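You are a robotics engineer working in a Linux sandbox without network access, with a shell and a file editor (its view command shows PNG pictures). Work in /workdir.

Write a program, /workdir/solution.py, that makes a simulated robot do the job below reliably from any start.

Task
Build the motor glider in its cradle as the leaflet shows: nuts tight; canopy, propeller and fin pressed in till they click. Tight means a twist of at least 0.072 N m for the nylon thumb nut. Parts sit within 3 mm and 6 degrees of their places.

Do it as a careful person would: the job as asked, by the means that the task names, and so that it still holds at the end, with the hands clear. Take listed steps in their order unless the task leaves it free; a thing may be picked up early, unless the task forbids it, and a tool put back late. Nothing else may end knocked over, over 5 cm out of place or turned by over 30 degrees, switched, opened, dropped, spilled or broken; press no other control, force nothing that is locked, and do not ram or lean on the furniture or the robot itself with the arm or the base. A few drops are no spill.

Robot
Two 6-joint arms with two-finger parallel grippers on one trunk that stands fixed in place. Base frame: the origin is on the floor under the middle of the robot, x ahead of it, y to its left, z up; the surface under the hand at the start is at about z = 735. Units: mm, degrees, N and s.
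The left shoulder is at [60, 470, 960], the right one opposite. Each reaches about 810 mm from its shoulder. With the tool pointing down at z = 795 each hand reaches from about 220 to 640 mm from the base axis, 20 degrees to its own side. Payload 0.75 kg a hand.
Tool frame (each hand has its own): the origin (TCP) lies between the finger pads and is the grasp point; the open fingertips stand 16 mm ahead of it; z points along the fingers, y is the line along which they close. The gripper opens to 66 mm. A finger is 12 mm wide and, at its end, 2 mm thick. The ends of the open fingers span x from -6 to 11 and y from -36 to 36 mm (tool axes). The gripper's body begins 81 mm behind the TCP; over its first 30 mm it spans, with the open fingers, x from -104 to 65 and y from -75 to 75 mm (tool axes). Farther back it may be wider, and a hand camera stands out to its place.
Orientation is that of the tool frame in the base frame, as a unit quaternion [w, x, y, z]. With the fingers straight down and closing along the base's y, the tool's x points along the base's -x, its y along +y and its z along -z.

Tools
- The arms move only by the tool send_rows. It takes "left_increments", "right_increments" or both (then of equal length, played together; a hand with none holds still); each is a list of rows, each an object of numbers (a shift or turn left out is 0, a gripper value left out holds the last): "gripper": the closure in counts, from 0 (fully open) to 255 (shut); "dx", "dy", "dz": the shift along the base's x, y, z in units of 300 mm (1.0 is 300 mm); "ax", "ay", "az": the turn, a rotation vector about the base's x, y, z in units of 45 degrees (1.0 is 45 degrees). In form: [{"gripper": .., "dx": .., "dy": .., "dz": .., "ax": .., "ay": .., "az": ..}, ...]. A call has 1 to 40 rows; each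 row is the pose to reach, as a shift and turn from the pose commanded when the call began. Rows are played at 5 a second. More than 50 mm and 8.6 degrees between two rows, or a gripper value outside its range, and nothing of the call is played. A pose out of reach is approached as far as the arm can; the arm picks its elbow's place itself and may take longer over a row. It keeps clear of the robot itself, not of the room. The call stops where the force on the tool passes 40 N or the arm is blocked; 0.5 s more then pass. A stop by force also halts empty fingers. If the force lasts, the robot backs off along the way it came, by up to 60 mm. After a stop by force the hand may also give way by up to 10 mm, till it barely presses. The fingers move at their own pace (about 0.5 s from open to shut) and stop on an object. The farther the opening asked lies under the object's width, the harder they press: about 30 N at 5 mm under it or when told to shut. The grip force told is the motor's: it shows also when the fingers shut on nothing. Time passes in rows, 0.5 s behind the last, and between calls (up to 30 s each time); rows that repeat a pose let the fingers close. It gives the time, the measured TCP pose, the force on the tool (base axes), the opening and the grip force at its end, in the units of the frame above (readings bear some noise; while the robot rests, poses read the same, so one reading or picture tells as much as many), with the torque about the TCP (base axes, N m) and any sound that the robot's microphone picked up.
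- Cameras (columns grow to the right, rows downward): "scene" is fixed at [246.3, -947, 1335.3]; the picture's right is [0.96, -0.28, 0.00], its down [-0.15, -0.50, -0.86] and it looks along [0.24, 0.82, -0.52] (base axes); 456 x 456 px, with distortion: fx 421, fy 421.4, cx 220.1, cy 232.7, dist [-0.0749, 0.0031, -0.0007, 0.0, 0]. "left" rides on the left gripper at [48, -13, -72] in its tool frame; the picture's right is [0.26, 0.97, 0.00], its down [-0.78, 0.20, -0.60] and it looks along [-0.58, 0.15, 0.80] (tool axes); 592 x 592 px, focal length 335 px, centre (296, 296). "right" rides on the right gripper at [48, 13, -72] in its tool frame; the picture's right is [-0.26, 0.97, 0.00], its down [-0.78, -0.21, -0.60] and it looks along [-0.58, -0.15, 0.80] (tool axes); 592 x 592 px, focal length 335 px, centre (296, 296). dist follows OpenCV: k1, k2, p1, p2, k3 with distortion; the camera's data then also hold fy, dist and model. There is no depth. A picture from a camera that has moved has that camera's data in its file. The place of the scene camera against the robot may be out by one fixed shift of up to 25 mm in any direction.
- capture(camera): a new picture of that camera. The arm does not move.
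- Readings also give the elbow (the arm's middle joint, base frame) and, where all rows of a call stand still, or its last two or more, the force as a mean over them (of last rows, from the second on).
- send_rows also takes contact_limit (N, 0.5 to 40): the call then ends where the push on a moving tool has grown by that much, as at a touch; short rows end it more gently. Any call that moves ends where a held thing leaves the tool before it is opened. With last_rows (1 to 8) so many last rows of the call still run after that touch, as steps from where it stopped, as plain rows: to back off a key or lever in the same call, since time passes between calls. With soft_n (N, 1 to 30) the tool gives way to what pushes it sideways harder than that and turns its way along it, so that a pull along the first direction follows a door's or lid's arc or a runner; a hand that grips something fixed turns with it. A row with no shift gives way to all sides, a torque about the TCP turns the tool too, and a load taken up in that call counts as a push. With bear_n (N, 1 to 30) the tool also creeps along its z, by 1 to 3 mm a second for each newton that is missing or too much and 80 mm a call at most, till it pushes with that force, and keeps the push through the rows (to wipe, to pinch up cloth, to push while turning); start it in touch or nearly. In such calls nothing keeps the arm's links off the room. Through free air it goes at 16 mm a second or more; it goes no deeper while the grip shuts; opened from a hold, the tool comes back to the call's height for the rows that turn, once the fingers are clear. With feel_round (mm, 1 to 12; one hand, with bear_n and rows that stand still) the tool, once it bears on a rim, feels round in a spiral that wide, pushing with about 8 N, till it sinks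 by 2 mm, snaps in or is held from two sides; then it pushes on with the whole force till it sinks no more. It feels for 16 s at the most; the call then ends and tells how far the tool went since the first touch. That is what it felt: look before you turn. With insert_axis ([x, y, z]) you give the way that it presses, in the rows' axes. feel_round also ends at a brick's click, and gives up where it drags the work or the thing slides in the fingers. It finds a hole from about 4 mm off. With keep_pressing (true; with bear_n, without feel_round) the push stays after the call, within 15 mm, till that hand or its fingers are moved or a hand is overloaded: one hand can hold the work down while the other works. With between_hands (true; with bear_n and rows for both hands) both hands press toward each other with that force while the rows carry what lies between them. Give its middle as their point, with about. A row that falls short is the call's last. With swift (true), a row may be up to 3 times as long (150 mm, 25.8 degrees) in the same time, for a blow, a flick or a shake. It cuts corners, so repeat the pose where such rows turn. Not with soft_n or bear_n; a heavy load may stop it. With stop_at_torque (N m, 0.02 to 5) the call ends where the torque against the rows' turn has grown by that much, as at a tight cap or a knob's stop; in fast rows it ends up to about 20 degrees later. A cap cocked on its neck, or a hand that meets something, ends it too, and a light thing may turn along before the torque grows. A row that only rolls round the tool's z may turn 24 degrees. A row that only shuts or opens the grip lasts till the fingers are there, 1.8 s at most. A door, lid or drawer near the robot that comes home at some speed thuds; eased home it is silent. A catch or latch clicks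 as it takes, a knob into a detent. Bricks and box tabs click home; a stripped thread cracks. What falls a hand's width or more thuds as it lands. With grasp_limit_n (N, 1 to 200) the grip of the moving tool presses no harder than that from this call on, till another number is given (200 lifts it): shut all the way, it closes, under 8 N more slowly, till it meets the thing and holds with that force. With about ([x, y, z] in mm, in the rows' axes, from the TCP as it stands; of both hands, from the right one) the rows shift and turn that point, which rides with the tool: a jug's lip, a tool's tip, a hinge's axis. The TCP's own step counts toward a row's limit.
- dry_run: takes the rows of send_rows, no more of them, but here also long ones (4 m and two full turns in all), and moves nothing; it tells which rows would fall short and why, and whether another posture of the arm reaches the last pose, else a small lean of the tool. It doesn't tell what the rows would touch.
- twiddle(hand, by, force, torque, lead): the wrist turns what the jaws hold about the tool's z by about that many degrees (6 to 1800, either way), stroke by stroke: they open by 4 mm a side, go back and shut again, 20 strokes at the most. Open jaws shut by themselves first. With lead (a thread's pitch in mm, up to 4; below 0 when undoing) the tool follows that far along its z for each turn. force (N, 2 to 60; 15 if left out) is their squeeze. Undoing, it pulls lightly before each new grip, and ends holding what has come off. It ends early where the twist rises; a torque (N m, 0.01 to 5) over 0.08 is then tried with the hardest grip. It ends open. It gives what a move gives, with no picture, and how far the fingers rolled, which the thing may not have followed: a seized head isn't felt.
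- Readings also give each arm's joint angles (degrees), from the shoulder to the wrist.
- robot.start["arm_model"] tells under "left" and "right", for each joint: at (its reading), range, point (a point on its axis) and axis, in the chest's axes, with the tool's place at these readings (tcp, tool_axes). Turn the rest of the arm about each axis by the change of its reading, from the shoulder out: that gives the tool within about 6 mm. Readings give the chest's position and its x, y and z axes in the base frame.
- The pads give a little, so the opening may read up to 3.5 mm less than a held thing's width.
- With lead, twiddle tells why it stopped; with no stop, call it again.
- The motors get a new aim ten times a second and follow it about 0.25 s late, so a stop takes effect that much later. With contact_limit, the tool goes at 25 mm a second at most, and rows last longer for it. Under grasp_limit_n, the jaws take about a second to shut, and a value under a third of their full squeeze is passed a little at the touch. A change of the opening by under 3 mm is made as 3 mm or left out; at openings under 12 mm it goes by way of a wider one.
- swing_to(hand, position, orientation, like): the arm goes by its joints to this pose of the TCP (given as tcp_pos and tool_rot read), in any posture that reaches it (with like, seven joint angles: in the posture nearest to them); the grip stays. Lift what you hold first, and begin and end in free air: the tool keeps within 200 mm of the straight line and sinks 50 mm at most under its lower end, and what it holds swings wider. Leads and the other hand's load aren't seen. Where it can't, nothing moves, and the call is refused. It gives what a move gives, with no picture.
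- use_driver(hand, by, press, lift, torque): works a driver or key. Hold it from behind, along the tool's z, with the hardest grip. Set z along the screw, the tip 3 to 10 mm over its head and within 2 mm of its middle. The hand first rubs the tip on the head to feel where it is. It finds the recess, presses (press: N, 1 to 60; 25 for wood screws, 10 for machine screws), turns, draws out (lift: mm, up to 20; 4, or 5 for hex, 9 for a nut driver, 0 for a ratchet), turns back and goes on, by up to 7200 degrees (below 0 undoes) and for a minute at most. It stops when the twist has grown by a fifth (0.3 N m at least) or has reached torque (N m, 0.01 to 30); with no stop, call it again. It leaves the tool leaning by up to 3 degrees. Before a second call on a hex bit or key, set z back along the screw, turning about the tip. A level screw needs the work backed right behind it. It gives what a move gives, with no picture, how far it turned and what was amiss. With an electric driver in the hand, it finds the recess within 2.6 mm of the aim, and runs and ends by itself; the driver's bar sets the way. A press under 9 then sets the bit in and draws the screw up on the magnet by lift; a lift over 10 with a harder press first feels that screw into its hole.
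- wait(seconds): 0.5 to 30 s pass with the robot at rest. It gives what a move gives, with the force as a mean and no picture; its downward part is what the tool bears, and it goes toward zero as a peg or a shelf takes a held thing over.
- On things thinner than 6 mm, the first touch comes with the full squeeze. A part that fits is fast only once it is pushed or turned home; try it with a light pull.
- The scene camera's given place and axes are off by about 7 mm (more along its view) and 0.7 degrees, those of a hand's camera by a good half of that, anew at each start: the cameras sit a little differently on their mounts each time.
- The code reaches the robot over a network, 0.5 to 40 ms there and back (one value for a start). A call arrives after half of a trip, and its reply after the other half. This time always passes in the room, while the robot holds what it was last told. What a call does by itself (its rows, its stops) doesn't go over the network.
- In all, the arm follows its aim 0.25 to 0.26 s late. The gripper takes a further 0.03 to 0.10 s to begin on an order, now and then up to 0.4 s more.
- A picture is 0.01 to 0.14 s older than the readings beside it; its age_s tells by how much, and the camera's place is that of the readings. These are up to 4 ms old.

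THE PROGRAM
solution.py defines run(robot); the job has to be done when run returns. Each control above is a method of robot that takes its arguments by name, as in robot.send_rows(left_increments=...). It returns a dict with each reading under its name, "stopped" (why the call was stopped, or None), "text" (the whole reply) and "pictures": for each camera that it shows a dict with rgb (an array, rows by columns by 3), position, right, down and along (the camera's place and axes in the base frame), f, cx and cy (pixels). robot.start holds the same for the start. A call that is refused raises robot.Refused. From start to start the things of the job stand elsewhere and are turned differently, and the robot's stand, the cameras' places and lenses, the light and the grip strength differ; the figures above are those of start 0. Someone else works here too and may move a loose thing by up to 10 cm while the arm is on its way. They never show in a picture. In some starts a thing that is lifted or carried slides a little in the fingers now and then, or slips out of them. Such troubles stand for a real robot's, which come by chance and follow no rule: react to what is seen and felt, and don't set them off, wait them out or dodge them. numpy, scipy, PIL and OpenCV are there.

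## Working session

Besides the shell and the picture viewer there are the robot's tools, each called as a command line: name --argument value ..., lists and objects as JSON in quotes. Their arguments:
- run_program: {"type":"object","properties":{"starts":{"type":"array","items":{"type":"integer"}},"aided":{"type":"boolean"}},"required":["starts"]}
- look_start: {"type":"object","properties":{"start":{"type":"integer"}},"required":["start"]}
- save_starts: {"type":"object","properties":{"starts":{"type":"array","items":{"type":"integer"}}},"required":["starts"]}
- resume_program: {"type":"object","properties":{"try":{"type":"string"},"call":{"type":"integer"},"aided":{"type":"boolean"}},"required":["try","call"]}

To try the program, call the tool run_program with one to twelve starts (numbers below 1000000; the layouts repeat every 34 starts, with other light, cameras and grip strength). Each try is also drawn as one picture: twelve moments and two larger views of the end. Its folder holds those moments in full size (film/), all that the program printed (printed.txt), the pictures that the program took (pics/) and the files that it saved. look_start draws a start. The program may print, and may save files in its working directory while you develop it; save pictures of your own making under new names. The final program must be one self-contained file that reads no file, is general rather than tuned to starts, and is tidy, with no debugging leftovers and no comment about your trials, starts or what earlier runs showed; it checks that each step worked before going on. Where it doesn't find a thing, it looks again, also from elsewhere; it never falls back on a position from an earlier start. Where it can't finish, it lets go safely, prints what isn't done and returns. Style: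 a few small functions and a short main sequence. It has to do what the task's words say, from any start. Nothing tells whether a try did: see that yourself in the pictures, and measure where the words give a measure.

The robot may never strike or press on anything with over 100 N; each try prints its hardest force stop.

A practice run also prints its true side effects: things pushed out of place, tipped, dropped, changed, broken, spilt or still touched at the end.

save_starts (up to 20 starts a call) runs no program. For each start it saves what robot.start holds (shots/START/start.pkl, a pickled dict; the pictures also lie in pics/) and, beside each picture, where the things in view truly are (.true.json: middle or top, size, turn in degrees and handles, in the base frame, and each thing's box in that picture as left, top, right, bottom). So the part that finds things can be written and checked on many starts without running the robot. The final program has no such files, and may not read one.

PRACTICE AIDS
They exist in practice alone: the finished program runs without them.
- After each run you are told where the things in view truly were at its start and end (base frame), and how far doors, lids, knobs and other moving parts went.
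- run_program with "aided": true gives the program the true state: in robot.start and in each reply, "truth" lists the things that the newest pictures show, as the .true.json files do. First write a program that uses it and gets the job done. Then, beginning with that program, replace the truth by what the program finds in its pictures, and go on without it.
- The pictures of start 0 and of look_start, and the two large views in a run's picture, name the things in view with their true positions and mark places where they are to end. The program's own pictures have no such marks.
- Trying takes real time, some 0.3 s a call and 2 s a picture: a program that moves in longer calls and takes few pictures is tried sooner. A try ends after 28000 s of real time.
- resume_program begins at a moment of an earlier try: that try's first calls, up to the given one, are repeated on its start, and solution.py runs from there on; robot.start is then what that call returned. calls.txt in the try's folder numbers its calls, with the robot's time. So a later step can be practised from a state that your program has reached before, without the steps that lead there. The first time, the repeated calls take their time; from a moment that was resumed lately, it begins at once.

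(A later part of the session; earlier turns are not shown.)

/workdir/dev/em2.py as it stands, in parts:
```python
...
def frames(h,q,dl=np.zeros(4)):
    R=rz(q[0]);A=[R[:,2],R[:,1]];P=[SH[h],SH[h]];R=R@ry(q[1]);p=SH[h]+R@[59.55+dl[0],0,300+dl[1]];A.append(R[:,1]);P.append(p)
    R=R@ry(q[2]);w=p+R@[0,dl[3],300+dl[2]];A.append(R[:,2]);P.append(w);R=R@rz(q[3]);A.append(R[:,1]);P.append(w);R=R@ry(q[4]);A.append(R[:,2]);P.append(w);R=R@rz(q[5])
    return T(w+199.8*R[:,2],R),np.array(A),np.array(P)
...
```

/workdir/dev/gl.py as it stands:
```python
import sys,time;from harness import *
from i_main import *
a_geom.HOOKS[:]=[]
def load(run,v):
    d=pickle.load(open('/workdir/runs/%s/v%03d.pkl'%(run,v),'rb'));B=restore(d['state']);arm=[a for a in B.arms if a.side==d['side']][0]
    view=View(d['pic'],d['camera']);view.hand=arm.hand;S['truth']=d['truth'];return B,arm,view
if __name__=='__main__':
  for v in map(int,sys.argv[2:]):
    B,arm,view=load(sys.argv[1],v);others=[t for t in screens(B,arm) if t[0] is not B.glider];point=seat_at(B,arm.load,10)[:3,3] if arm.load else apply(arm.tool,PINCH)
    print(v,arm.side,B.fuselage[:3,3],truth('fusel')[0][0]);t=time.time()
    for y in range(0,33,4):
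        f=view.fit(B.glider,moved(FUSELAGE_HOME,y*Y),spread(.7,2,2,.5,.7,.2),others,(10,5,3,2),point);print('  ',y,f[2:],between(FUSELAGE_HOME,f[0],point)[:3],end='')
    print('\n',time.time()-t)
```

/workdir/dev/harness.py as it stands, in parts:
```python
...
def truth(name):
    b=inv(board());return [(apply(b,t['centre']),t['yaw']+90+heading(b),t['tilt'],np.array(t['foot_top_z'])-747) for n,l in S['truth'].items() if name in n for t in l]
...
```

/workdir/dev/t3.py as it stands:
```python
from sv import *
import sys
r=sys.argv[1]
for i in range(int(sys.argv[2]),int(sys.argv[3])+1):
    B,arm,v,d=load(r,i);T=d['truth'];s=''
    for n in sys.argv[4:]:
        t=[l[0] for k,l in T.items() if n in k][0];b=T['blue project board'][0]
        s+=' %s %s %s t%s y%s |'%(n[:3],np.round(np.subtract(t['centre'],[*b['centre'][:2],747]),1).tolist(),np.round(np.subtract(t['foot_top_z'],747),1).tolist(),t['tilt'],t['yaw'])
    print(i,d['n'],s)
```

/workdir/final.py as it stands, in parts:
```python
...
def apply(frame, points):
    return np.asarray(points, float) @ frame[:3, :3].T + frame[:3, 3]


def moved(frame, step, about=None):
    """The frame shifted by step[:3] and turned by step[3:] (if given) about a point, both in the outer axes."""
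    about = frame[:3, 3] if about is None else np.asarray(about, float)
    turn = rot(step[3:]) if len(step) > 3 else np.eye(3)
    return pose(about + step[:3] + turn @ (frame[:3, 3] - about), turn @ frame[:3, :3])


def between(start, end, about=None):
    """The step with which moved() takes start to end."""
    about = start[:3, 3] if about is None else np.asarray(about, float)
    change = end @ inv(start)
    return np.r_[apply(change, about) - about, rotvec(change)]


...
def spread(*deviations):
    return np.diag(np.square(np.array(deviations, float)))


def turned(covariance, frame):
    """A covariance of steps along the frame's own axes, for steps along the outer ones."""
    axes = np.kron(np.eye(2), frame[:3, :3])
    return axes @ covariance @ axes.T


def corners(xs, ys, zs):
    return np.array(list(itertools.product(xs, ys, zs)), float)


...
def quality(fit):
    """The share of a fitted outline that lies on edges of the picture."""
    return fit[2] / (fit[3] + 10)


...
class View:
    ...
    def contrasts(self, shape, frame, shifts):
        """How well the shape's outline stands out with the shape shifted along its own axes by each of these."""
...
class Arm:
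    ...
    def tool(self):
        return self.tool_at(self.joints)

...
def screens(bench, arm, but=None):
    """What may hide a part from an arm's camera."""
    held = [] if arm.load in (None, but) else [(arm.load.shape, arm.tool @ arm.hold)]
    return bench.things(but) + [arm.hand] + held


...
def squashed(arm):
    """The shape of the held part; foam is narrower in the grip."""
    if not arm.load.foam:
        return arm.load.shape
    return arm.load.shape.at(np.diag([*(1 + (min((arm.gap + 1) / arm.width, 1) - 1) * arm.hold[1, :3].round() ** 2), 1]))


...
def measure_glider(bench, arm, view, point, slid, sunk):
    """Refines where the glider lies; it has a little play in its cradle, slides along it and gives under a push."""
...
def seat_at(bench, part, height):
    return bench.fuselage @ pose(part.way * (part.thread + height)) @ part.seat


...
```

View /workdir/pics/m.png

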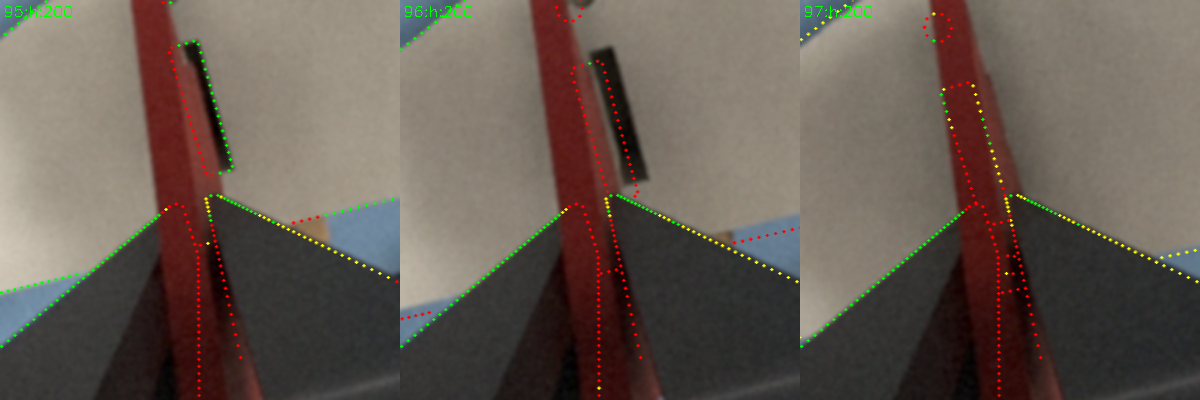

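```bash
cd /workdir/dev; cat > fb.py <<'E'
from gl import *
import glob
for f in sorted(glob.glob('/workdir/runs/048_*/log.txt')):
    run=f.split('/')[-2];on=False;last=None;vs=[]
    for l in open(f):
        w=l.split()
        if w[3]=='PLAN': on=w[4]=='fin'
        if on and w[3]=='offset': vs.append(int(w[2][1:]))
        if on and w[3]=='push': break
    if not vs: continue
    s=run[-3:]
    for v in (vs[1],vs[-1]):
        B,arm,view=load(run,v);part=arm.load;tool=arm.tool;pinch=apply(tool,PINCH);others=screens(B,arm,part)
        measure_glider(B,arm,view,seat_at(B,part,16)[:3,3],1,2);s+=' | gap %.1f'%arm.gap
        for t in (3,4,5):
            fr,_,a,e=view.fit(part.shape.at(np.diag([t/5,1,1,1])),tool@arm.hold,turned(spread(.7,.5,.7,1,2,.5),tool),others,(10,5,3,2),pinch)
            s+=' t%d %d/%d x%.1f'%(t,a,e,between(seat_at(B,part,0),fr)[0])
    print(s)
E
python fb.py
```

```text
188 | gap 3.7 t3 89/121 x-1.4 t4 95/122 x-1.5 t5 99/122 x-1.3 | gap 3.7 t3 83/101 x0.3 t4 84/102 x0.6 t5 93/102 x0.9
189 | gap 3.9 t3 86/111 x-1.0 t4 102/112 x-0.8 t5 107/111 x-1.1 | gap 3.9 t3 83/90 x-0.2 t4 85/91 x0.2 t5 91/91 x0.5
190 | gap 4.0 t3 87/99 x-2.1 t4 86/98 x-1.5 t5 90/95 x-0.9 | gap 4.0 t3 73/87 x-1.1 t4 76/87 x-0.4 t5 80/86 x0.3
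191 | gap 3.8 t3 91/115 x0.3 t4 88/116 x0.4 t5 111/117 x0.8 | gap 3.8 t3 82/92 x0.2 t4 81/93 x0.6 t5 89/94 x0.8
193 | gap 3.9 t3 74/99 x-1.6 t4 86/102 x-0.8 t5 96/101 x-1.1 | gap 3.9 t3 68/77 x-0.2 t4 70/78 x0.2 t5 76/77 x0.4
194 | gap 3.8 t3 86/118 x-1.2 t4 86/119 x-1.1 t5 87/121 x-0.6 | gap 4.0 t3 79/97 x0.6 t4 77/98 x1.0 t5 84/99 x1.3
195 | gap 4.0 t3 81/99 x0.1 t4 84/98 x0.8 t5 84/98 x1.5 | gap 4.0 t3 80/86 x-1.2 t4 85/87 x-0.5 t5 85/87 x0.2
196 | gap 3.7 t3 93/125 x-2.6 t4 101/126 x-2.0 t5 111/127 x-1.8 | gap 3.7 t3 91/105 x-0.0 t4 95/106 x0.3 t5 102/107 x0.7
198 | gap 3.8 t3 103/130 x-0.8 t4 104/129 x-0.9 t5 107/131 x-0.6 | gap 3.8 t3 86/107 x0.5 t4 88/108 x0.8 t5 97/109 x1.1
204 | gap 3.8 t3 89/103 x-1.1 t4 93/104 x-0.4 t5 98/104 x0.3 | gap 3.9 t3 90/94 x-2.4 t4 95/95 x-1.6 t5 95/95 x-0.9
```

```bash
cd /workdir/dev; cat > pk2.py <<'E'
import sys,glob,re,collections,numpy as np
out=collections.defaultdict(list)
for f in sorted(sum([glob.glob('/workdir/runs/%s_*/log.txt'%r) for r in sys.argv[1:]],[])):
    name=None;prev=[]
    for l in open(f):
        w=l.replace('[',' ').replace(']',' ').split()
        if w[3]=='PLAN': name=w[4];prev=[]
        if w[3] in('peck','offset'): prev.append(w)
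        elif w[3] in('push','seated') and len(prev)>1 and prev[-2][3]=='peck':
            v=np.array(prev[-1][4:11],float);out[name].append('%.0f/%.1f/%.0f'%(v[0],np.linalg.norm(v[1:4]),np.linalg.norm(v[4:7] if name!='nut' else v[4:6])));prev=[]
for k,v in out.items(): print(k,' '.join(v))
E
python pk2.py 048; echo; cat ../runs/04[5-9]_*/log.txt | grep ' load ' | python -c "
import sys,re,numpy as np
for l in sys.stdin:
    m=re.findall(r'\((\d+), (\d+)\)',l);v=np.array(l.split('] [')[-1].replace(']','').split(),float)
    if len(m)==2:
        q=[int(a)/(int(b)+10) for a,b in m]
        if q[1]>max(.6,q[0]+.15) and (np.linalg.norm(v[:3])>1.5 or np.linalg.norm(v[3:])>5): print(l.split()[2],l.split()[4],m,v)
"
```

```text
battery 5/0.4/1 4/0.6/1 3/0.6/0 3/0.7/1 4/0.2/1 4/0.4/1 3/0.9/1 3/0.3/0 4/0.7/0 3/0.3/1 2/0.4/1 3/0.2/0 3/1.3/1
receiver 4/0.6/0 3/0.6/1 5/1.2/0 6/1.4/0 5/0.2/0 6/0.9/1 6/0.3/0 0/0.6/0 4/0.9/0 3/0.7/0 9/3.1/0 2/1.6/0 2/2.4/0 4/0.5/0 2/1.1/0 4/0.6/0 4/0.8/0 1/0.8/1
servo 4/0.6/0 3/0.8/0 3/1.3/1 4/0.5/0 6/1.2/1 3/0.6/1 2/0.6/1 4/0.6/1 5/2.2/2 5/0.2/0 3/0.5/0 4/1.0/0 4/0.2/0 3/0.7/0 4/0.1/1 5/0.2/1 3/0.9/1 5/1.5/1 5/1.3/0 3/0.6/1 3/1.0/0 4/0.3/0 5/1.2/2
canopy 10/0.8/0 9/0.3/0 6/2.4/1 7/1.3/1 7/1.7/0 10/0.8/0 9/1.2/1 9/0.3/0 8/0.8/1 8/2.5/1 7/0.2/2
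propeller 6/0.6/1 5/0.6/1 6/0.6/2 5/0.2/0 7/0.7/4 6/0.7/0 8/1.3/1 5/0.9/1 6/0.5/0 4/0.6/0 6/0.7/0
fin 6/1.0/0 3/0.8/1 3/0.3/1 6/1.0/0 5/0.7/1 6/1.3/1 5/0.6/1 9/1.0/0 8/1.2/1 12/0.5/1
wing 16/0.7/3 14/0.7/2 15/0.8/6 16/1.3/3 16/2.1/0 13/0.9/3 14/0.2/1 14/0.6/3 16/0.2/5 14/0.8/5
nut 1/0.4/1 0/1.2/0 2/0.1/0 2/0.3/0 2/0.2/1 2/1.2/0 -3/0.3/2 2/0.1/0 4/1.0/2 3/0.4/0 4/0.4/0 2/1.2/0 2/0.4/1 1/0.9/0 3/0.3/1 2/0.4/0 3/0.6/1 3/0.4/0 2/0.3/1

v78 propeller [('123', '220'), ('162', '211')] [-0.66  0.12  5.51  0.84 -0.59  0.71]
v66 receiver [('16', '42'), ('38', '44')] [ 0.87 -0.89 -0.68  1.95  9.35 -0.12]
v29 receiver [('21', '36'), ('33', '36')] [ 0.69  0.54  1.62 -1.73 -6.02  0.13]
v45 receiver [('22', '44'), ('36', '47')] [-0.06 -0.59 -0.87  3.04  8.19  0.22]
v36 receiver [('19', '39'), ('34', '39')] [  0.94   0.54  -3.26  -0.23 -19.19  -0.12]
v37 receiver [('17', '39'), ('36', '44')] [-0.46 -0.78 -2.84 -0.14  4.86  0.12]
v41 receiver [('19', '39'), ('33', '39')] [ -0.3    0.41   0.97  -0.17 -24.2   -0.07]
v42 receiver [('14', '39'), ('37', '38')] [-0.96 -0.28 -2.07  0.07  2.44  0.41]
v46 receiver [('18', '40'), ('37', '43')] [  2.     0.14  -1.32  -0.19 -18.22   0.  ]
v47 receiver [('16', '40'), ('35', '37')] [ -5.09  -0.03   2.9    0.03 -12.69   0.09]
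v59 receiver [('24', '40'), ('38', '48')] [ 1.6  -1.11 -4.48  0.95 14.5  -0.29]
v61 receiver [('21', '49'), ('32', '39')] [-2.26  1.37  1.29 -1.83 28.83 -1.05]
v64 receiver [('21', '39'), ('33', '40')] [ -0.07  -0.05   4.18  -1.01 -18.37   0.14]
v32 receiver [('29', '45'), ('40', '44')] [-0.13  0.78  2.68 -0.62 -9.35 -0.17]
v36 receiver [('19', '42'), ('42', '52')] [ 4.07 -0.63 -5.44  0.41 19.88  0.18]
v37 receiver [('12', '53'), ('33', '40')] [-4.66  0.05  4.69 -0.26 -4.52  0.57]
v41 receiver [('22', '36'), ('28', '32')] [ -1.75   0.61   0.74  -0.08 -17.25   0.14]
v57 receiver [('21', '36'), ('28', '34')] [ -1.31   0.65   0.49  -0.15 -15.7    0.13]
v64 receiver [('21', '31'), ('32', '36')] [ 1.16 -0.82 -2.12 -0.33 15.79 -0.5 ]
v30 battery [('45', '70'), ('69', '70')] [ 2.52  0.05  0.52  0.42 -0.15 -0.02]
v117 nut [('29', '40'), ('41', '41')] [  1.21  -0.18  -2.6    0.06 -10.65  -0.14]
v48 receiver [('30', '47'), ('44', '47')] [-0.65  0.63  7.29  1.61 23.49 -0.08]
v127 battery [('37', '86'), ('73', '75')] [ -3.43  -0.11   3.13   0.04 -23.97  -0.13]
v125 nut [('26', '41'), ('32', '38')] [-1.26 -0.46  1.97 -0.22 -4.7   0.06]
v46 servo [('35', '64'), ('45', '59')] [-2.49 -0.09  2.92  0.37 -7.6   1.57]
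v55 canopy [('107', '206'), ('148', '200')] [-3.48  0.34 -0.06 -0.2   0.62 -0.22]
v163 nut [('4', '41'), ('41', '47')] [-0.67  0.3  -9.63 -0.22  1.39  0.08]
```

```bash
cd /workdir/dev; cat > ml.py <<'E'
from gl import *
import glob
def seek(view,shape,frames,shifts,pen):
    scores=np.array([view.contrasts(shape,frame,shifts@frame[:3,:3]) for frame in frames])-pen
    b,s=np.unravel_index(scores.argmax(),scores.shape);return moved(frames[b],shifts[s])
for f in sorted(glob.glob('/workdir/runs/04[6-8]_*/log.txt')):
    run=f.split('/')[-2];hold=None;seen=set()
    for l in open(f):
        w=l.split()
        if w[3]=='gripped': hold='new'
        if w[3] in('peck','TROUBLE'): hold=None
        if w[3]=='load' and hold is not None:
            v=int(w[2][1:])
            m=re.findall(r'\((\d+), (\d+)\)',l)
            if isinstance(hold,str) or len(m)==2:
                try: B,arm,view=load(run,v)
                except Exception: continue
            else: continue
            if arm.load is None: continue
            if isinstance(hold,str): hold=arm.hold.copy();first=True
            else: first=False
            if w[4]=='receiver': arm.hold=hold
            tool,part,shape=arm.tool,arm.load,squashed(arm);pinch,others=apply(tool,PINCH),screens(B,arm,part)
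            f0=view.fit(shape,tool@arm.hold,turned(spread(2,1,1,2,1,3) if first else spread(.7,.3,.7,.5,2,.3),tool),others,(10,5,3,2),pinch)
            if quality(f0)>=.75: continue
            turns=np.arange(-24,25,4);sh=corners(np.arange(-9,10,1.5),[0],np.arange(-6,10,1.5));frames=[tool@moved(arm.hold,np.r_[0,0,0,t*Y],PINCH) for t in turns];s='';any_=0
            for a,b in((0,0),(.004,.004),(.008,.008)):
                f1=view.fit(shape,seek(view,shape,frames,sh@tool[:3,:3].T,a*abs(turns)[:,None]+b*norm(sh,axis=1)),turned(spread(2,1,2,2,4,2),tool),others,(8,5,3,2),pinch)
                d=between(arm.hold,inv(tool)@f1[0],PINCH);ok=quality(f1)>max(.6,quality(f0)+.15) and (norm(d[:3])>1.5 or norm(d[3:])>5);any_|=ok
                t=min(truth(part.name),key=lambda t:norm(t[0]-pinch));e=norm(apply(f1[0],part.shape.middle)-t[0])
                s+=' | %d/%d x%.0f z%.0f p%.0f e%.1f'%(*f1[2:],d[0],d[2],d[4],e) if ok else ' | -'
            if any_: print(run[1:3],run[9:],v,part.name[:4],'G' if first else ' ',f0[2:],'e%.1f'%norm(apply(f0[0],part.shape.middle)-t[0]),s)
E
time python ml.py
```

```text
46 171 78 prop   (123, 220) e4.8  | 162/211 x-1 z6 p-1 e2.0 | 161/211 x-1 z6 p-1 e2.0 | 161/211 x-1 z6 p-1 e2.0
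46 173 60 rece   (22, 44) e0.8  | - | - | 42/59 x3 z-4 p3 e5.7
46 174 66 rece   (11, 43) e2.0  | 38/44 x1 z-0 p9 e3.0 | 37/43 x2 z-0 p5 e3.4 | 36/45 x3 z-1 p3 e4.0
46 176 29 rece G (21, 36) e1.0  | 33/36 x1 z2 p-6 e1.4 | 34/37 x1 z1 p1 e0.6 | 34/37 x1 z1 p1 e0.6
46 177 41 rece   (22, 44) e0.7  | - | 44/60 x4 z-6 p4 e7.6 | 44/60 x4 z-6 p4 e7.6
46 179 79 tail   (117, 305) e2.3  | - | - | 218/303 x-2 z2 p-0 e1.1
46 182 36 rece G (19, 39) e5.1  | 34/39 x1 z-3 p-19 e7.8 | 33/42 x1 z-4 p-6 e8.1 | 33/42 x1 z-4 p-6 e8.1
46 182 37 rece   (0, 40) e4.2  | 29/37 x-3 z1 p-13 e2.0 | 32/39 x-0 z-5 p-7 e7.7 | 32/39 x-0 z-5 p-7 e7.7
46 182 41 rece G (19, 39) e5.3  | 33/39 x-0 z1 p-24 e4.9 | 35/43 x3 z-6 p-3 e9.8 | 32/40 x1 z-3 p-6 e7.0
46 182 42 rece   (17, 37) e2.8  | 34/40 x1 z-5 p-7 e7.4 | 34/40 x1 z-5 p-7 e7.4 | 34/40 x1 z-5 p-7 e7.4
46 182 46 rece G (18, 40) e5.4  | 37/43 x2 z-1 p-18 e6.8 | 33/41 x0 z-2 p-9 e5.8 | 33/41 x0 z-2 p-9 e5.8
46 182 47 rece   (1, 40) e3.8  | 34/38 x-3 z2 p-15 e2.0 | 32/40 x-0 z-5 p-7 e7.0 | 32/40 x-0 z-5 p-7 e7.0
48 190 32 rece G (29, 45) e1.1  | 40/44 x-0 z3 p-9 e2.6 | 42/44 x-0 z3 p-6 e2.7 | 42/44 x-0 z3 p-6 e2.7
48 190 33 rece   (19, 45) e1.2  | 39/43 x-0 z3 p-10 e2.9 | 41/43 x1 z2 p-3 e1.9 | 41/43 x1 z2 p-3 e1.9
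48 190 36 rece G (19, 42) e2.0  | 42/52 x4 z-5 p20 e7.4 | 40/45 x2 z-1 p11 e3.8 | 40/44 x2 z-1 p11 e3.5
48 190 41 rece   (22, 36) e0.3  | 28/33 x-2 z1 p-12 e2.2 | 28/33 x-2 z1 p-12 e2.2 | -
48 190 56 rece   (23, 36) e0.6  | 28/33 x-2 z1 p-9 e2.7 | 28/33 x-2 z1 p-9 e2.7 | -
48 191 30 batt G (45, 70) e2.5  | 69/70 x3 z1 p-0 e0.5 | 70/70 x2 z0 p1 e0.4 | 70/70 x2 z0 p1 e0.4
48 191 39 rece   (22, 44) e0.7  | 46/59 x3 z-4 p3 e4.5 | 46/60 x3 z-4 p2 e4.6 | 46/60 x3 z-4 p2 e4.6
48 192 48 rece   (31, 47) e0.5  | 43/46 x-2 z7 p16 e7.0 | - | -
48 192 126 batt   (38, 86) e5.7  | - | 64/78 x-6 z3 p-8 e4.8 | 64/78 x-6 z3 p-8 e4.8
48 192 127 batt   (37, 86) e5.8  | 73/75 x-3 z3 p-24 e4.8 | 65/77 x-6 z2 p-8 e3.8 | 65/77 x-6 z2 p-8 e3.8
48 195 125 nut   (26, 41) e1.5  | 32/38 x-1 z2 p-5 e0.6 | - | -
48 197 46 serv   (35, 64) e0.5  | 45/59 x-2 z3 p-8 e4.0 | 51/59 x-2 z3 p-7 e3.9 | 51/59 x-2 z3 p-7 e3.9
48 198 55 cano   (107, 206) e1.7  | 148/200 x-3 z-0 p1 e1.6 | 148/200 x-3 z-0 p1 e1.6 | 148/200 x-3 z-0 p1 e1.6
48 198 60 nut G (25, 42) e0.7  | - | 41/51 x1 z-2 p-0 e2.2 | 41/51 x1 z-2 p-0 e2.2
48 204 35 rece   (21, 38) e0.5  | 31/35 x-1 z1 p-18 e3.2 | - | -
real	4m5.207s
user	4m4.145s
sys	0m0.516s
```

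```bash
cd /workdir/dev; cat > so.py <<'E'
import sys,glob,re,pickle,numpy as np
tot=0;starts=0
for f in sorted(sum([glob.glob('/workdir/runs/%s_*/log.txt'%r) for r in sys.argv[1:]],[])):
    name=None;held=None;last='';picks=0;ev=[]
    for l in open(f):
        w=l.split()
        if w[3]=='PLAN': name=w[4]
        if w[3]=='gripped': held=int(w[1][:-1]);picks+=1
        if w[3] in('seated','PLAN','CHECKPOINT') and 'over' not in l: held=None
        if w[3]=='TROUBLE':
            if held is not None and ('left the tool' in l or 'slipped' in l): ev.append('%s@%ds(%s,%s)'%(name,int(w[1][:-1])-held,last,w[2]))
            held=None
        if w[3] not in('look','!!','load','glider','TROUBLE'): last=w[3]
    tot+=picks;starts+=1
    if ev: print(f.split('/')[-2],picks,*ev)
print(starts,tot)
E
python so.py '04[0-9]' 050 '03[0-9]'
```

```text
036_start25 1 tailplane@6s(sight,v10)
038_start7 1 tailplane@23s(peck,v19)
042_start34 1 tailplane@5s(gripped,v10)
042_start37 1 wing@25s(push,v18)
042_start57 1 tailplane@1s(gripped,v10)
042_start59 1 wing@36s(push,v19)
043_start37 1 wing@2s(gripped,v14)
043_start42 1 wing@2s(gripped,v14)
043_start43 1 wing@2s(gripped,v14)
043_start59 1 wing@1s(gripped,v15)
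044_start42 2 nut@11s(rehearsed,v24)
046_start171 20 propeller@18s(offset,v78)
046_start174 13 receiver@3s(gripped,v45) fin@5s(gripped,v123)
046_start175 3 servo@10s(gripped,v64)
048_start193 13 wing@19s(offset,v131)
048_start194 13 battery@2s(lift,v22)
048_start195 12 tailplane@15s(rehearsed,v87)
048_start197 10 tailplane@15s(rehearsed,v109)
130 391
```

```bash
cd /workdir/runs; for s in 195 197; do awk '/PLAN tailplane/{p=1} p' 048_start$s/log.txt | grep -v ' look ' | head -22 | cut -c1-150; echo; done; cd ../dev; python t3.py 048_start195 86 90 tailpl | cut -c1-120;  python t3.py 048_start197 108 112 tailpl | cut -c1-120; python sv.py 048_start197 s400 109:h:n:500 110:h:n:500 111:n
```

```text
272 592s v83 PLAN tailplane right 6 True 0.00 0.10 [ 15.44 -173.5 65.51]
274 593s v84 measure tailplane [(280, 280)] [ 1.3 0.29 0.45 -0.14 0.27 0.06]
275 597s v84 rehearsed [ 3.68 1.32 7.59 0.7 -0.79 -0.43]
276 601s v84 rehearsed [-1.58 -1.39 0.98 0.13 -0.1 0.05]
277 601s v85 measure tailplane [(326, 326)] [ 0.08 -0.09 -0.17 0.14 -0.13 0.02]
278 604s v85 arrived [ 1.32 0.4 -0.8 0.04 -0.08 -0.01] [-1.1 -0.1 0.9]
280 607s v85 gripped 48.60 3.90 59.30 [ 1.94 -0.38 -1.58] [0.2 0.5 0.9]
281 607s v86 load tailplane [(338, 338)] [-0.68 -0.56 0.8 -0.26 -0.33 0.12]
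281 607s v86 lift [0. 0. 0.] 19
285 615s v87 load tailplane [(245, 335), (247, 335)] [ 0.13 0.12 -0.43 0.13 -0.37 0.02]
285 615s v87 glider [(89, 133), (120, 133)] [-0.98 -0.9 -0.01 0.02 -0.39 -0.09]
285 615s v87 offset 42.51 [ 5.02 48.41 0. ] [-0.61 -0.33 0.34]
286 619s v87 rehearsed [-1.54 1.06 3.2 0.18 -0.35 0.1 ]
287 622s v87 !! stopped in row 13 (right hand): the held thing left the tool; the commanded pose is now the measured one {}
287 622s v87 TROUBLE install stopped in row 13 (right hand): the held thing left the tool; the commanded pose is now the measured one
291 628s v88 glider [(13, 13)] [-0.57 -0.84 -0.06 -0. 0.11 0.04]
291 628s v88 seated tailplane (137, 151) (137, 151) [ 0.11 -0.04 0.02 0.11 0.41 0.29]
291 628s v88 CHECKPOINT done6 291
291 628s v88 PLAN fin right 23 True 0.00 0.39 [ 14.12 -176.89 52.99]
293 632s v89 measure fin [(21, 58), (66, 67)] [-4.44 -0.06 -0. 0.01 -8.09 0.01]
294 636s v89 rehearsed [ 2.08 6.57 6.95 0.45 -1.07 0.78]
295 639s v89 rehearsed [-0.2 -0.53 0.59 0.08 -0. 0.11]

344 703s v105 PLAN tailplane right 6 True 0.00 0.33 [ 14.3 -169.53 66.84]
346 705s v106 measure tailplane [(275, 275)] [1.77 0.01 0.5 0.09 0.25 0.06]
347 708s v106 rehearsed [ 2.91 3.85 6.49 0.59 -1.03 -0.13]
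348 712s v106 rehearsed [-1.59 -0.75 -1.07 -0.17 0.21 -0.11]
349 712s v107 measure tailplane [(322, 322)] [-0.06 -0.09 -0.08 0.21 -0.06 0.01]
350 716s v107 arrived [ 0.03 0.01 -0.93 0.24 0.34 0.05] [-0.4 -0.5 1.4]
352 718s v107 gripped 48.00 4.70 59.30 [ 0.32 -0.14 -1.36] [-1.5 -0.7 2. ]
353 718s v108 load tailplane [(335, 335)] [-1.3 -0.53 1.3 0.55 -0.39 -0.01]
353 718s v108 lift [0. 0. 0.] 19
357 727s v109 load tailplane [(244, 335), (244, 335)] [ 0.17 0.07 -0.51 0.17 -0.29 0.05]
357 727s v109 glider [(52, 123), (106, 128)] [-1.06 -0.72 -0.02 0.01 -0.07 -0.08]
357 727s v109 offset 44.45 [ 4.27 52.06 0. ] [-0.69 -0.85 -0.04]
358 731s v109 rehearsed [-0.25 3.66 6.07 0.59 -0.55 0.69]
359 733s v109 !! stopped in row 10 (right hand): the held thing left the tool; the commanded pose is now the measured one {}
359 733s v109 TROUBLE install stopped in row 10 (right hand): the held thing left the tool; the commanded pose is now the measured one
363 738s v110 glider [(34, 37)] [-0.59 -0.62 -0.05 0. 0.06 0.01]
363 738s v110 seated tailplane (10, 152) (15, 151) [ 0.06 -0.18 -0.03 -0.05 -0.1 0.46]
365 742s v111 glider [(124, 149)] [-0.67 -0.84 -0.06 -0.03 -0.06 -0.02]
365 742s v111 seated tailplane (4, 153) (15, 147) [-0.07 -0.13 -0.04 0.1 0.06 -0.13]
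365 742s v111 TROUBLE install the tailplane is not seen in its seat
367 744s v112 measure tailplane [(3, 193), (1, 173)] [-0.31 2.82 0.04 -0.09 -0.19 5.94]
367 744s v112 measure tailplane [(16, 166), (19, 165)] [ 13.67 -14.84 -0. 0.17 -17.06 -1.44]

86 281  tai [9.0, -286.0, 13.0] [10.0, 15.0] t0 y-93.0 |
87 285  tai [13.0, -129.0, 109.0] [106.0, 113.0] t1 y-92.0 |
88 291  tai [6.0, -177.0, 66.0] [64.0, 69.0] t0 y-92.0 |
89 293  tai [6.0, -177.0, 66.0] [64.0, 69.0] t0 y-92.0 |
90 296  tai [6.0, -177.0, 66.0] [64.0, 69.0] t0 y-92.0 |
108 353  tai [10.0, -285.0, 12.0] [10.0, 15.0] t0 y-93.0 |
109 357  tai [13.0, -125.0, 111.0] [107.0, 115.0] t1 y-93.0 |
110 363  tai [-25.0, -179.0, 52.0] [-3.0, 107.0] t36 y-83.0 |
111 365  tai [-25.0, -179.0, 52.0] [-3.0, 107.0] t36 y-83.0 |
112 367  tai [-25.0, -179.0, 52.0] [-3.0, 107.0] t36 y-83.0 |
```

View /workdir/pics/m.png

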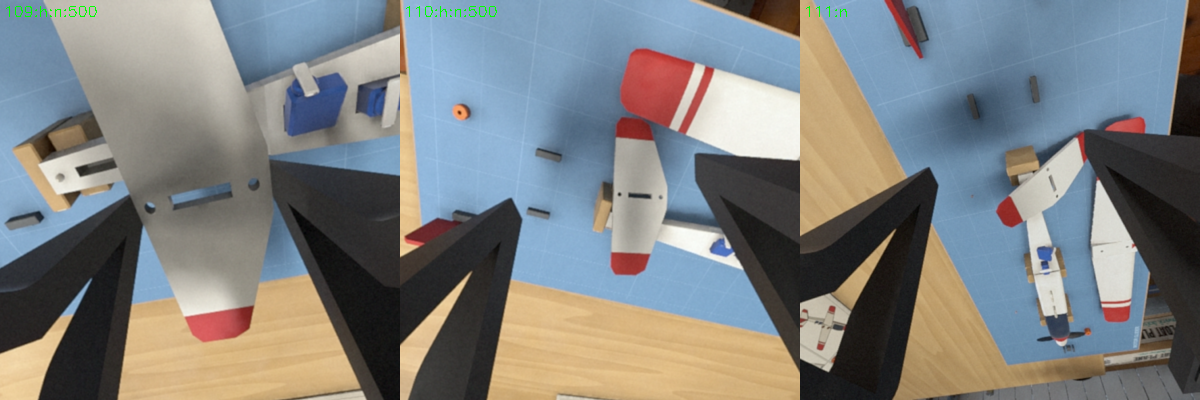

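```bash
cd /workdir/dev; cat > tg.py <<'E'
import sys,glob,pickle,numpy as np
name=sys.argv[1]
for f in sorted(sum([glob.glob('/workdir/runs/%s_*/log.txt'%r) for r in sys.argv[2:]],[])):
    n=None;cur=None
    for l in open(f):
        w=l.split()
        if w[3]=='PLAN': cur,side=w[4],w[5]
        if w[3]=='gripped' and cur==name: n=int(w[0]);break
    if n is None: continue
    p=open(f.replace('log.txt','calls.pkl'),'rb');s='';t0=None
    while 1:
        try: c=pickle.load(p)
        except EOFError: break
        if n<=c[0]<n+14:
            r=c[3];t0=t0 or r['time'];s+=' %.0fs:%.1f/%.1f%s'%(r['time']-t0,r[side+'_finger_gap'],r[side+'_grip_force'],'!' if r['stopped'] else '')
            if r['stopped'] or r[side+'_finger_gap']>60: break
    print(f.split('/')[-2][-3:],s)
E
python tg.py tailplane 048; python tg.py wing 048
```

```text
188  0s:48.4/4.0 1s:46.5/5.2 6s:46.5/4.9 9s:46.5/5.2 12s:46.5/5.1 16s:46.5/5.2 18s:46.2/4.8 21s:46.2/4.9 24s:46.2/4.9 28s:62.9/0.0
189  0s:48.9/3.6 1s:47.3/4.8 5s:47.3/4.4 8s:47.3/4.2 12s:47.3/4.9 15s:47.1/4.3 18s:47.1/3.9 21s:45.5/6.1 24s:45.5/5.2 26s:45.5/5.9 29s:45.8/6.5
190  0s:48.8/5.7 2s:46.9/4.8 6s:46.9/4.8 8s:46.9/4.2 12s:46.9/4.3 15s:46.9/4.6 19s:46.9/4.4 22s:46.9/4.5 25s:46.9/5.1 28s:61.7/0.0
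191  0s:48.0/4.6 2s:46.0/5.7 5s:46.0/5.3 8s:46.0/5.3 12s:46.0/5.1 15s:46.0/5.6 18s:46.0/5.8 21s:46.0/5.3 24s:46.2/5.4 29s:61.2/0.0
193  0s:50.5/6.2 1s:46.8/4.8 6s:46.9/4.6 9s:46.9/4.9 13s:46.9/5.0 16s:46.9/4.9 19s:46.9/4.9 22s:46.9/5.3 25s:63.3/0.1
194  0s:49.5/4.7 1s:46.8/4.8 6s:46.8/4.7 9s:47.2/4.7 13s:47.2/4.2 16s:47.2/4.4 19s:47.3/4.6 22s:47.2/4.5 24s:47.3/4.5 29s:63.4/0.1
195  0s:48.6/3.9 1s:46.8/3.8 5s:46.8/5.2 8s:46.8/4.7 12s:46.8/4.7 15s:39.6/0.1!
196  0s:48.3/6.7 1s:46.9/5.1 5s:46.9/4.9 8s:46.9/5.0 12s:46.9/4.8 15s:46.9/5.0 18s:46.9/4.8 21s:46.9/4.8 24s:46.9/5.0 26s:46.9/4.9 29s:46.9/4.4
197  0s:48.0/4.7 2s:47.5/4.6 5s:47.5/4.2 9s:47.5/4.4 12s:47.5/4.4 15s:34.4/0.2!
198  0s:49.3/4.7 2s:46.1/5.6 6s:46.1/5.0 9s:46.1/5.0 12s:46.1/4.6 16s:46.1/5.4 19s:46.1/5.7 21s:46.1/5.5 24s:46.1/5.8 28s:62.7/0.1
204  0s:49.3/5.5 2s:46.4/5.3 5s:46.4/5.3 9s:46.4/4.7 12s:46.4/4.7 16s:46.4/4.8 19s:46.4/5.4 21s:46.4/5.1 24s:46.4/5.6 29s:62.4/0.0
188  0s:30.1/5.2 2s:29.1/4.5 7s:27.3/4.3 11s:26.0/5.4 14s:25.7/4.0 17s:25.4/5.1 18s:25.4/5.6 19s:25.1/5.0 23s:35.6/0.0 24s:54.6/0.1
189  0s:30.7/4.6 2s:29.4/5.1 8s:26.8/5.9 11s:26.0/4.8 14s:25.2/4.8 17s:25.2/4.6 19s:25.2/4.8 19s:25.7/6.7 24s:35.9/0.6 25s:53.8/0.1
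190  0s:30.7/4.5 2s:29.4/5.2 7s:26.7/5.4 10s:25.7/6.8 14s:25.1/5.0 17s:25.4/6.6 20s:25.1/5.8 21s:25.1/5.8 22s:25.1/5.4
191  0s:30.2/6.5 2s:29.0/4.9 7s:27.0/4.7 10s:26.0/5.5 14s:25.2/5.4 17s:25.0/4.6 20s:24.8/4.7 23s:24.8/4.9 26s:25.0/5.3 29s:25.0/4.5
193  0s:30.4/5.7 2s:29.2/6.0 7s:26.4/6.7 11s:25.6/4.2 14s:24.8/6.6 17s:25.1/7.1 19s:7.0/0.0!
194  0s:30.8/6.2 2s:30.1/4.2 7s:27.9/5.0 10s:26.6/5.4 13s:25.9/4.7 16s:25.4/5.4 18s:25.4/5.3 18s:25.2/5.0 23s:35.6/0.1 24s:53.6/0.0
195  0s:30.6/5.6 2s:29.2/4.2 9s:26.6/5.3 15s:25.2/5.5 18s:25.2/4.0 21s:24.8/5.1 24s:24.5/4.4 26s:25.9/9.5 27s:25.6/7.9 31s:36.7/0.0
196  0s:30.4/3.9 2s:29.1/4.6 7s:27.0/4.5 11s:25.8/5.9 14s:25.2/5.2 17s:24.8/5.3 19s:24.8/5.3 19s:25.0/4.7 24s:36.6/0.1 24s:54.6/0.6
198  0s:30.4/4.4 2s:29.1/5.1 7s:26.9/4.8 11s:25.9/4.7 14s:25.3/5.0 17s:25.0/5.0 18s:25.0/5.6 19s:25.0/5.0 23s:36.5/0.1 24s:39.4/0.0
204  0s:29.9/4.4 2s:28.6/4.7 7s:26.7/5.2 11s:25.7/4.2 14s:25.1/4.6 17s:26.3/8.8 20s:26.0/4.8 22s:25.6/5.5 23s:25.5/5.5
```

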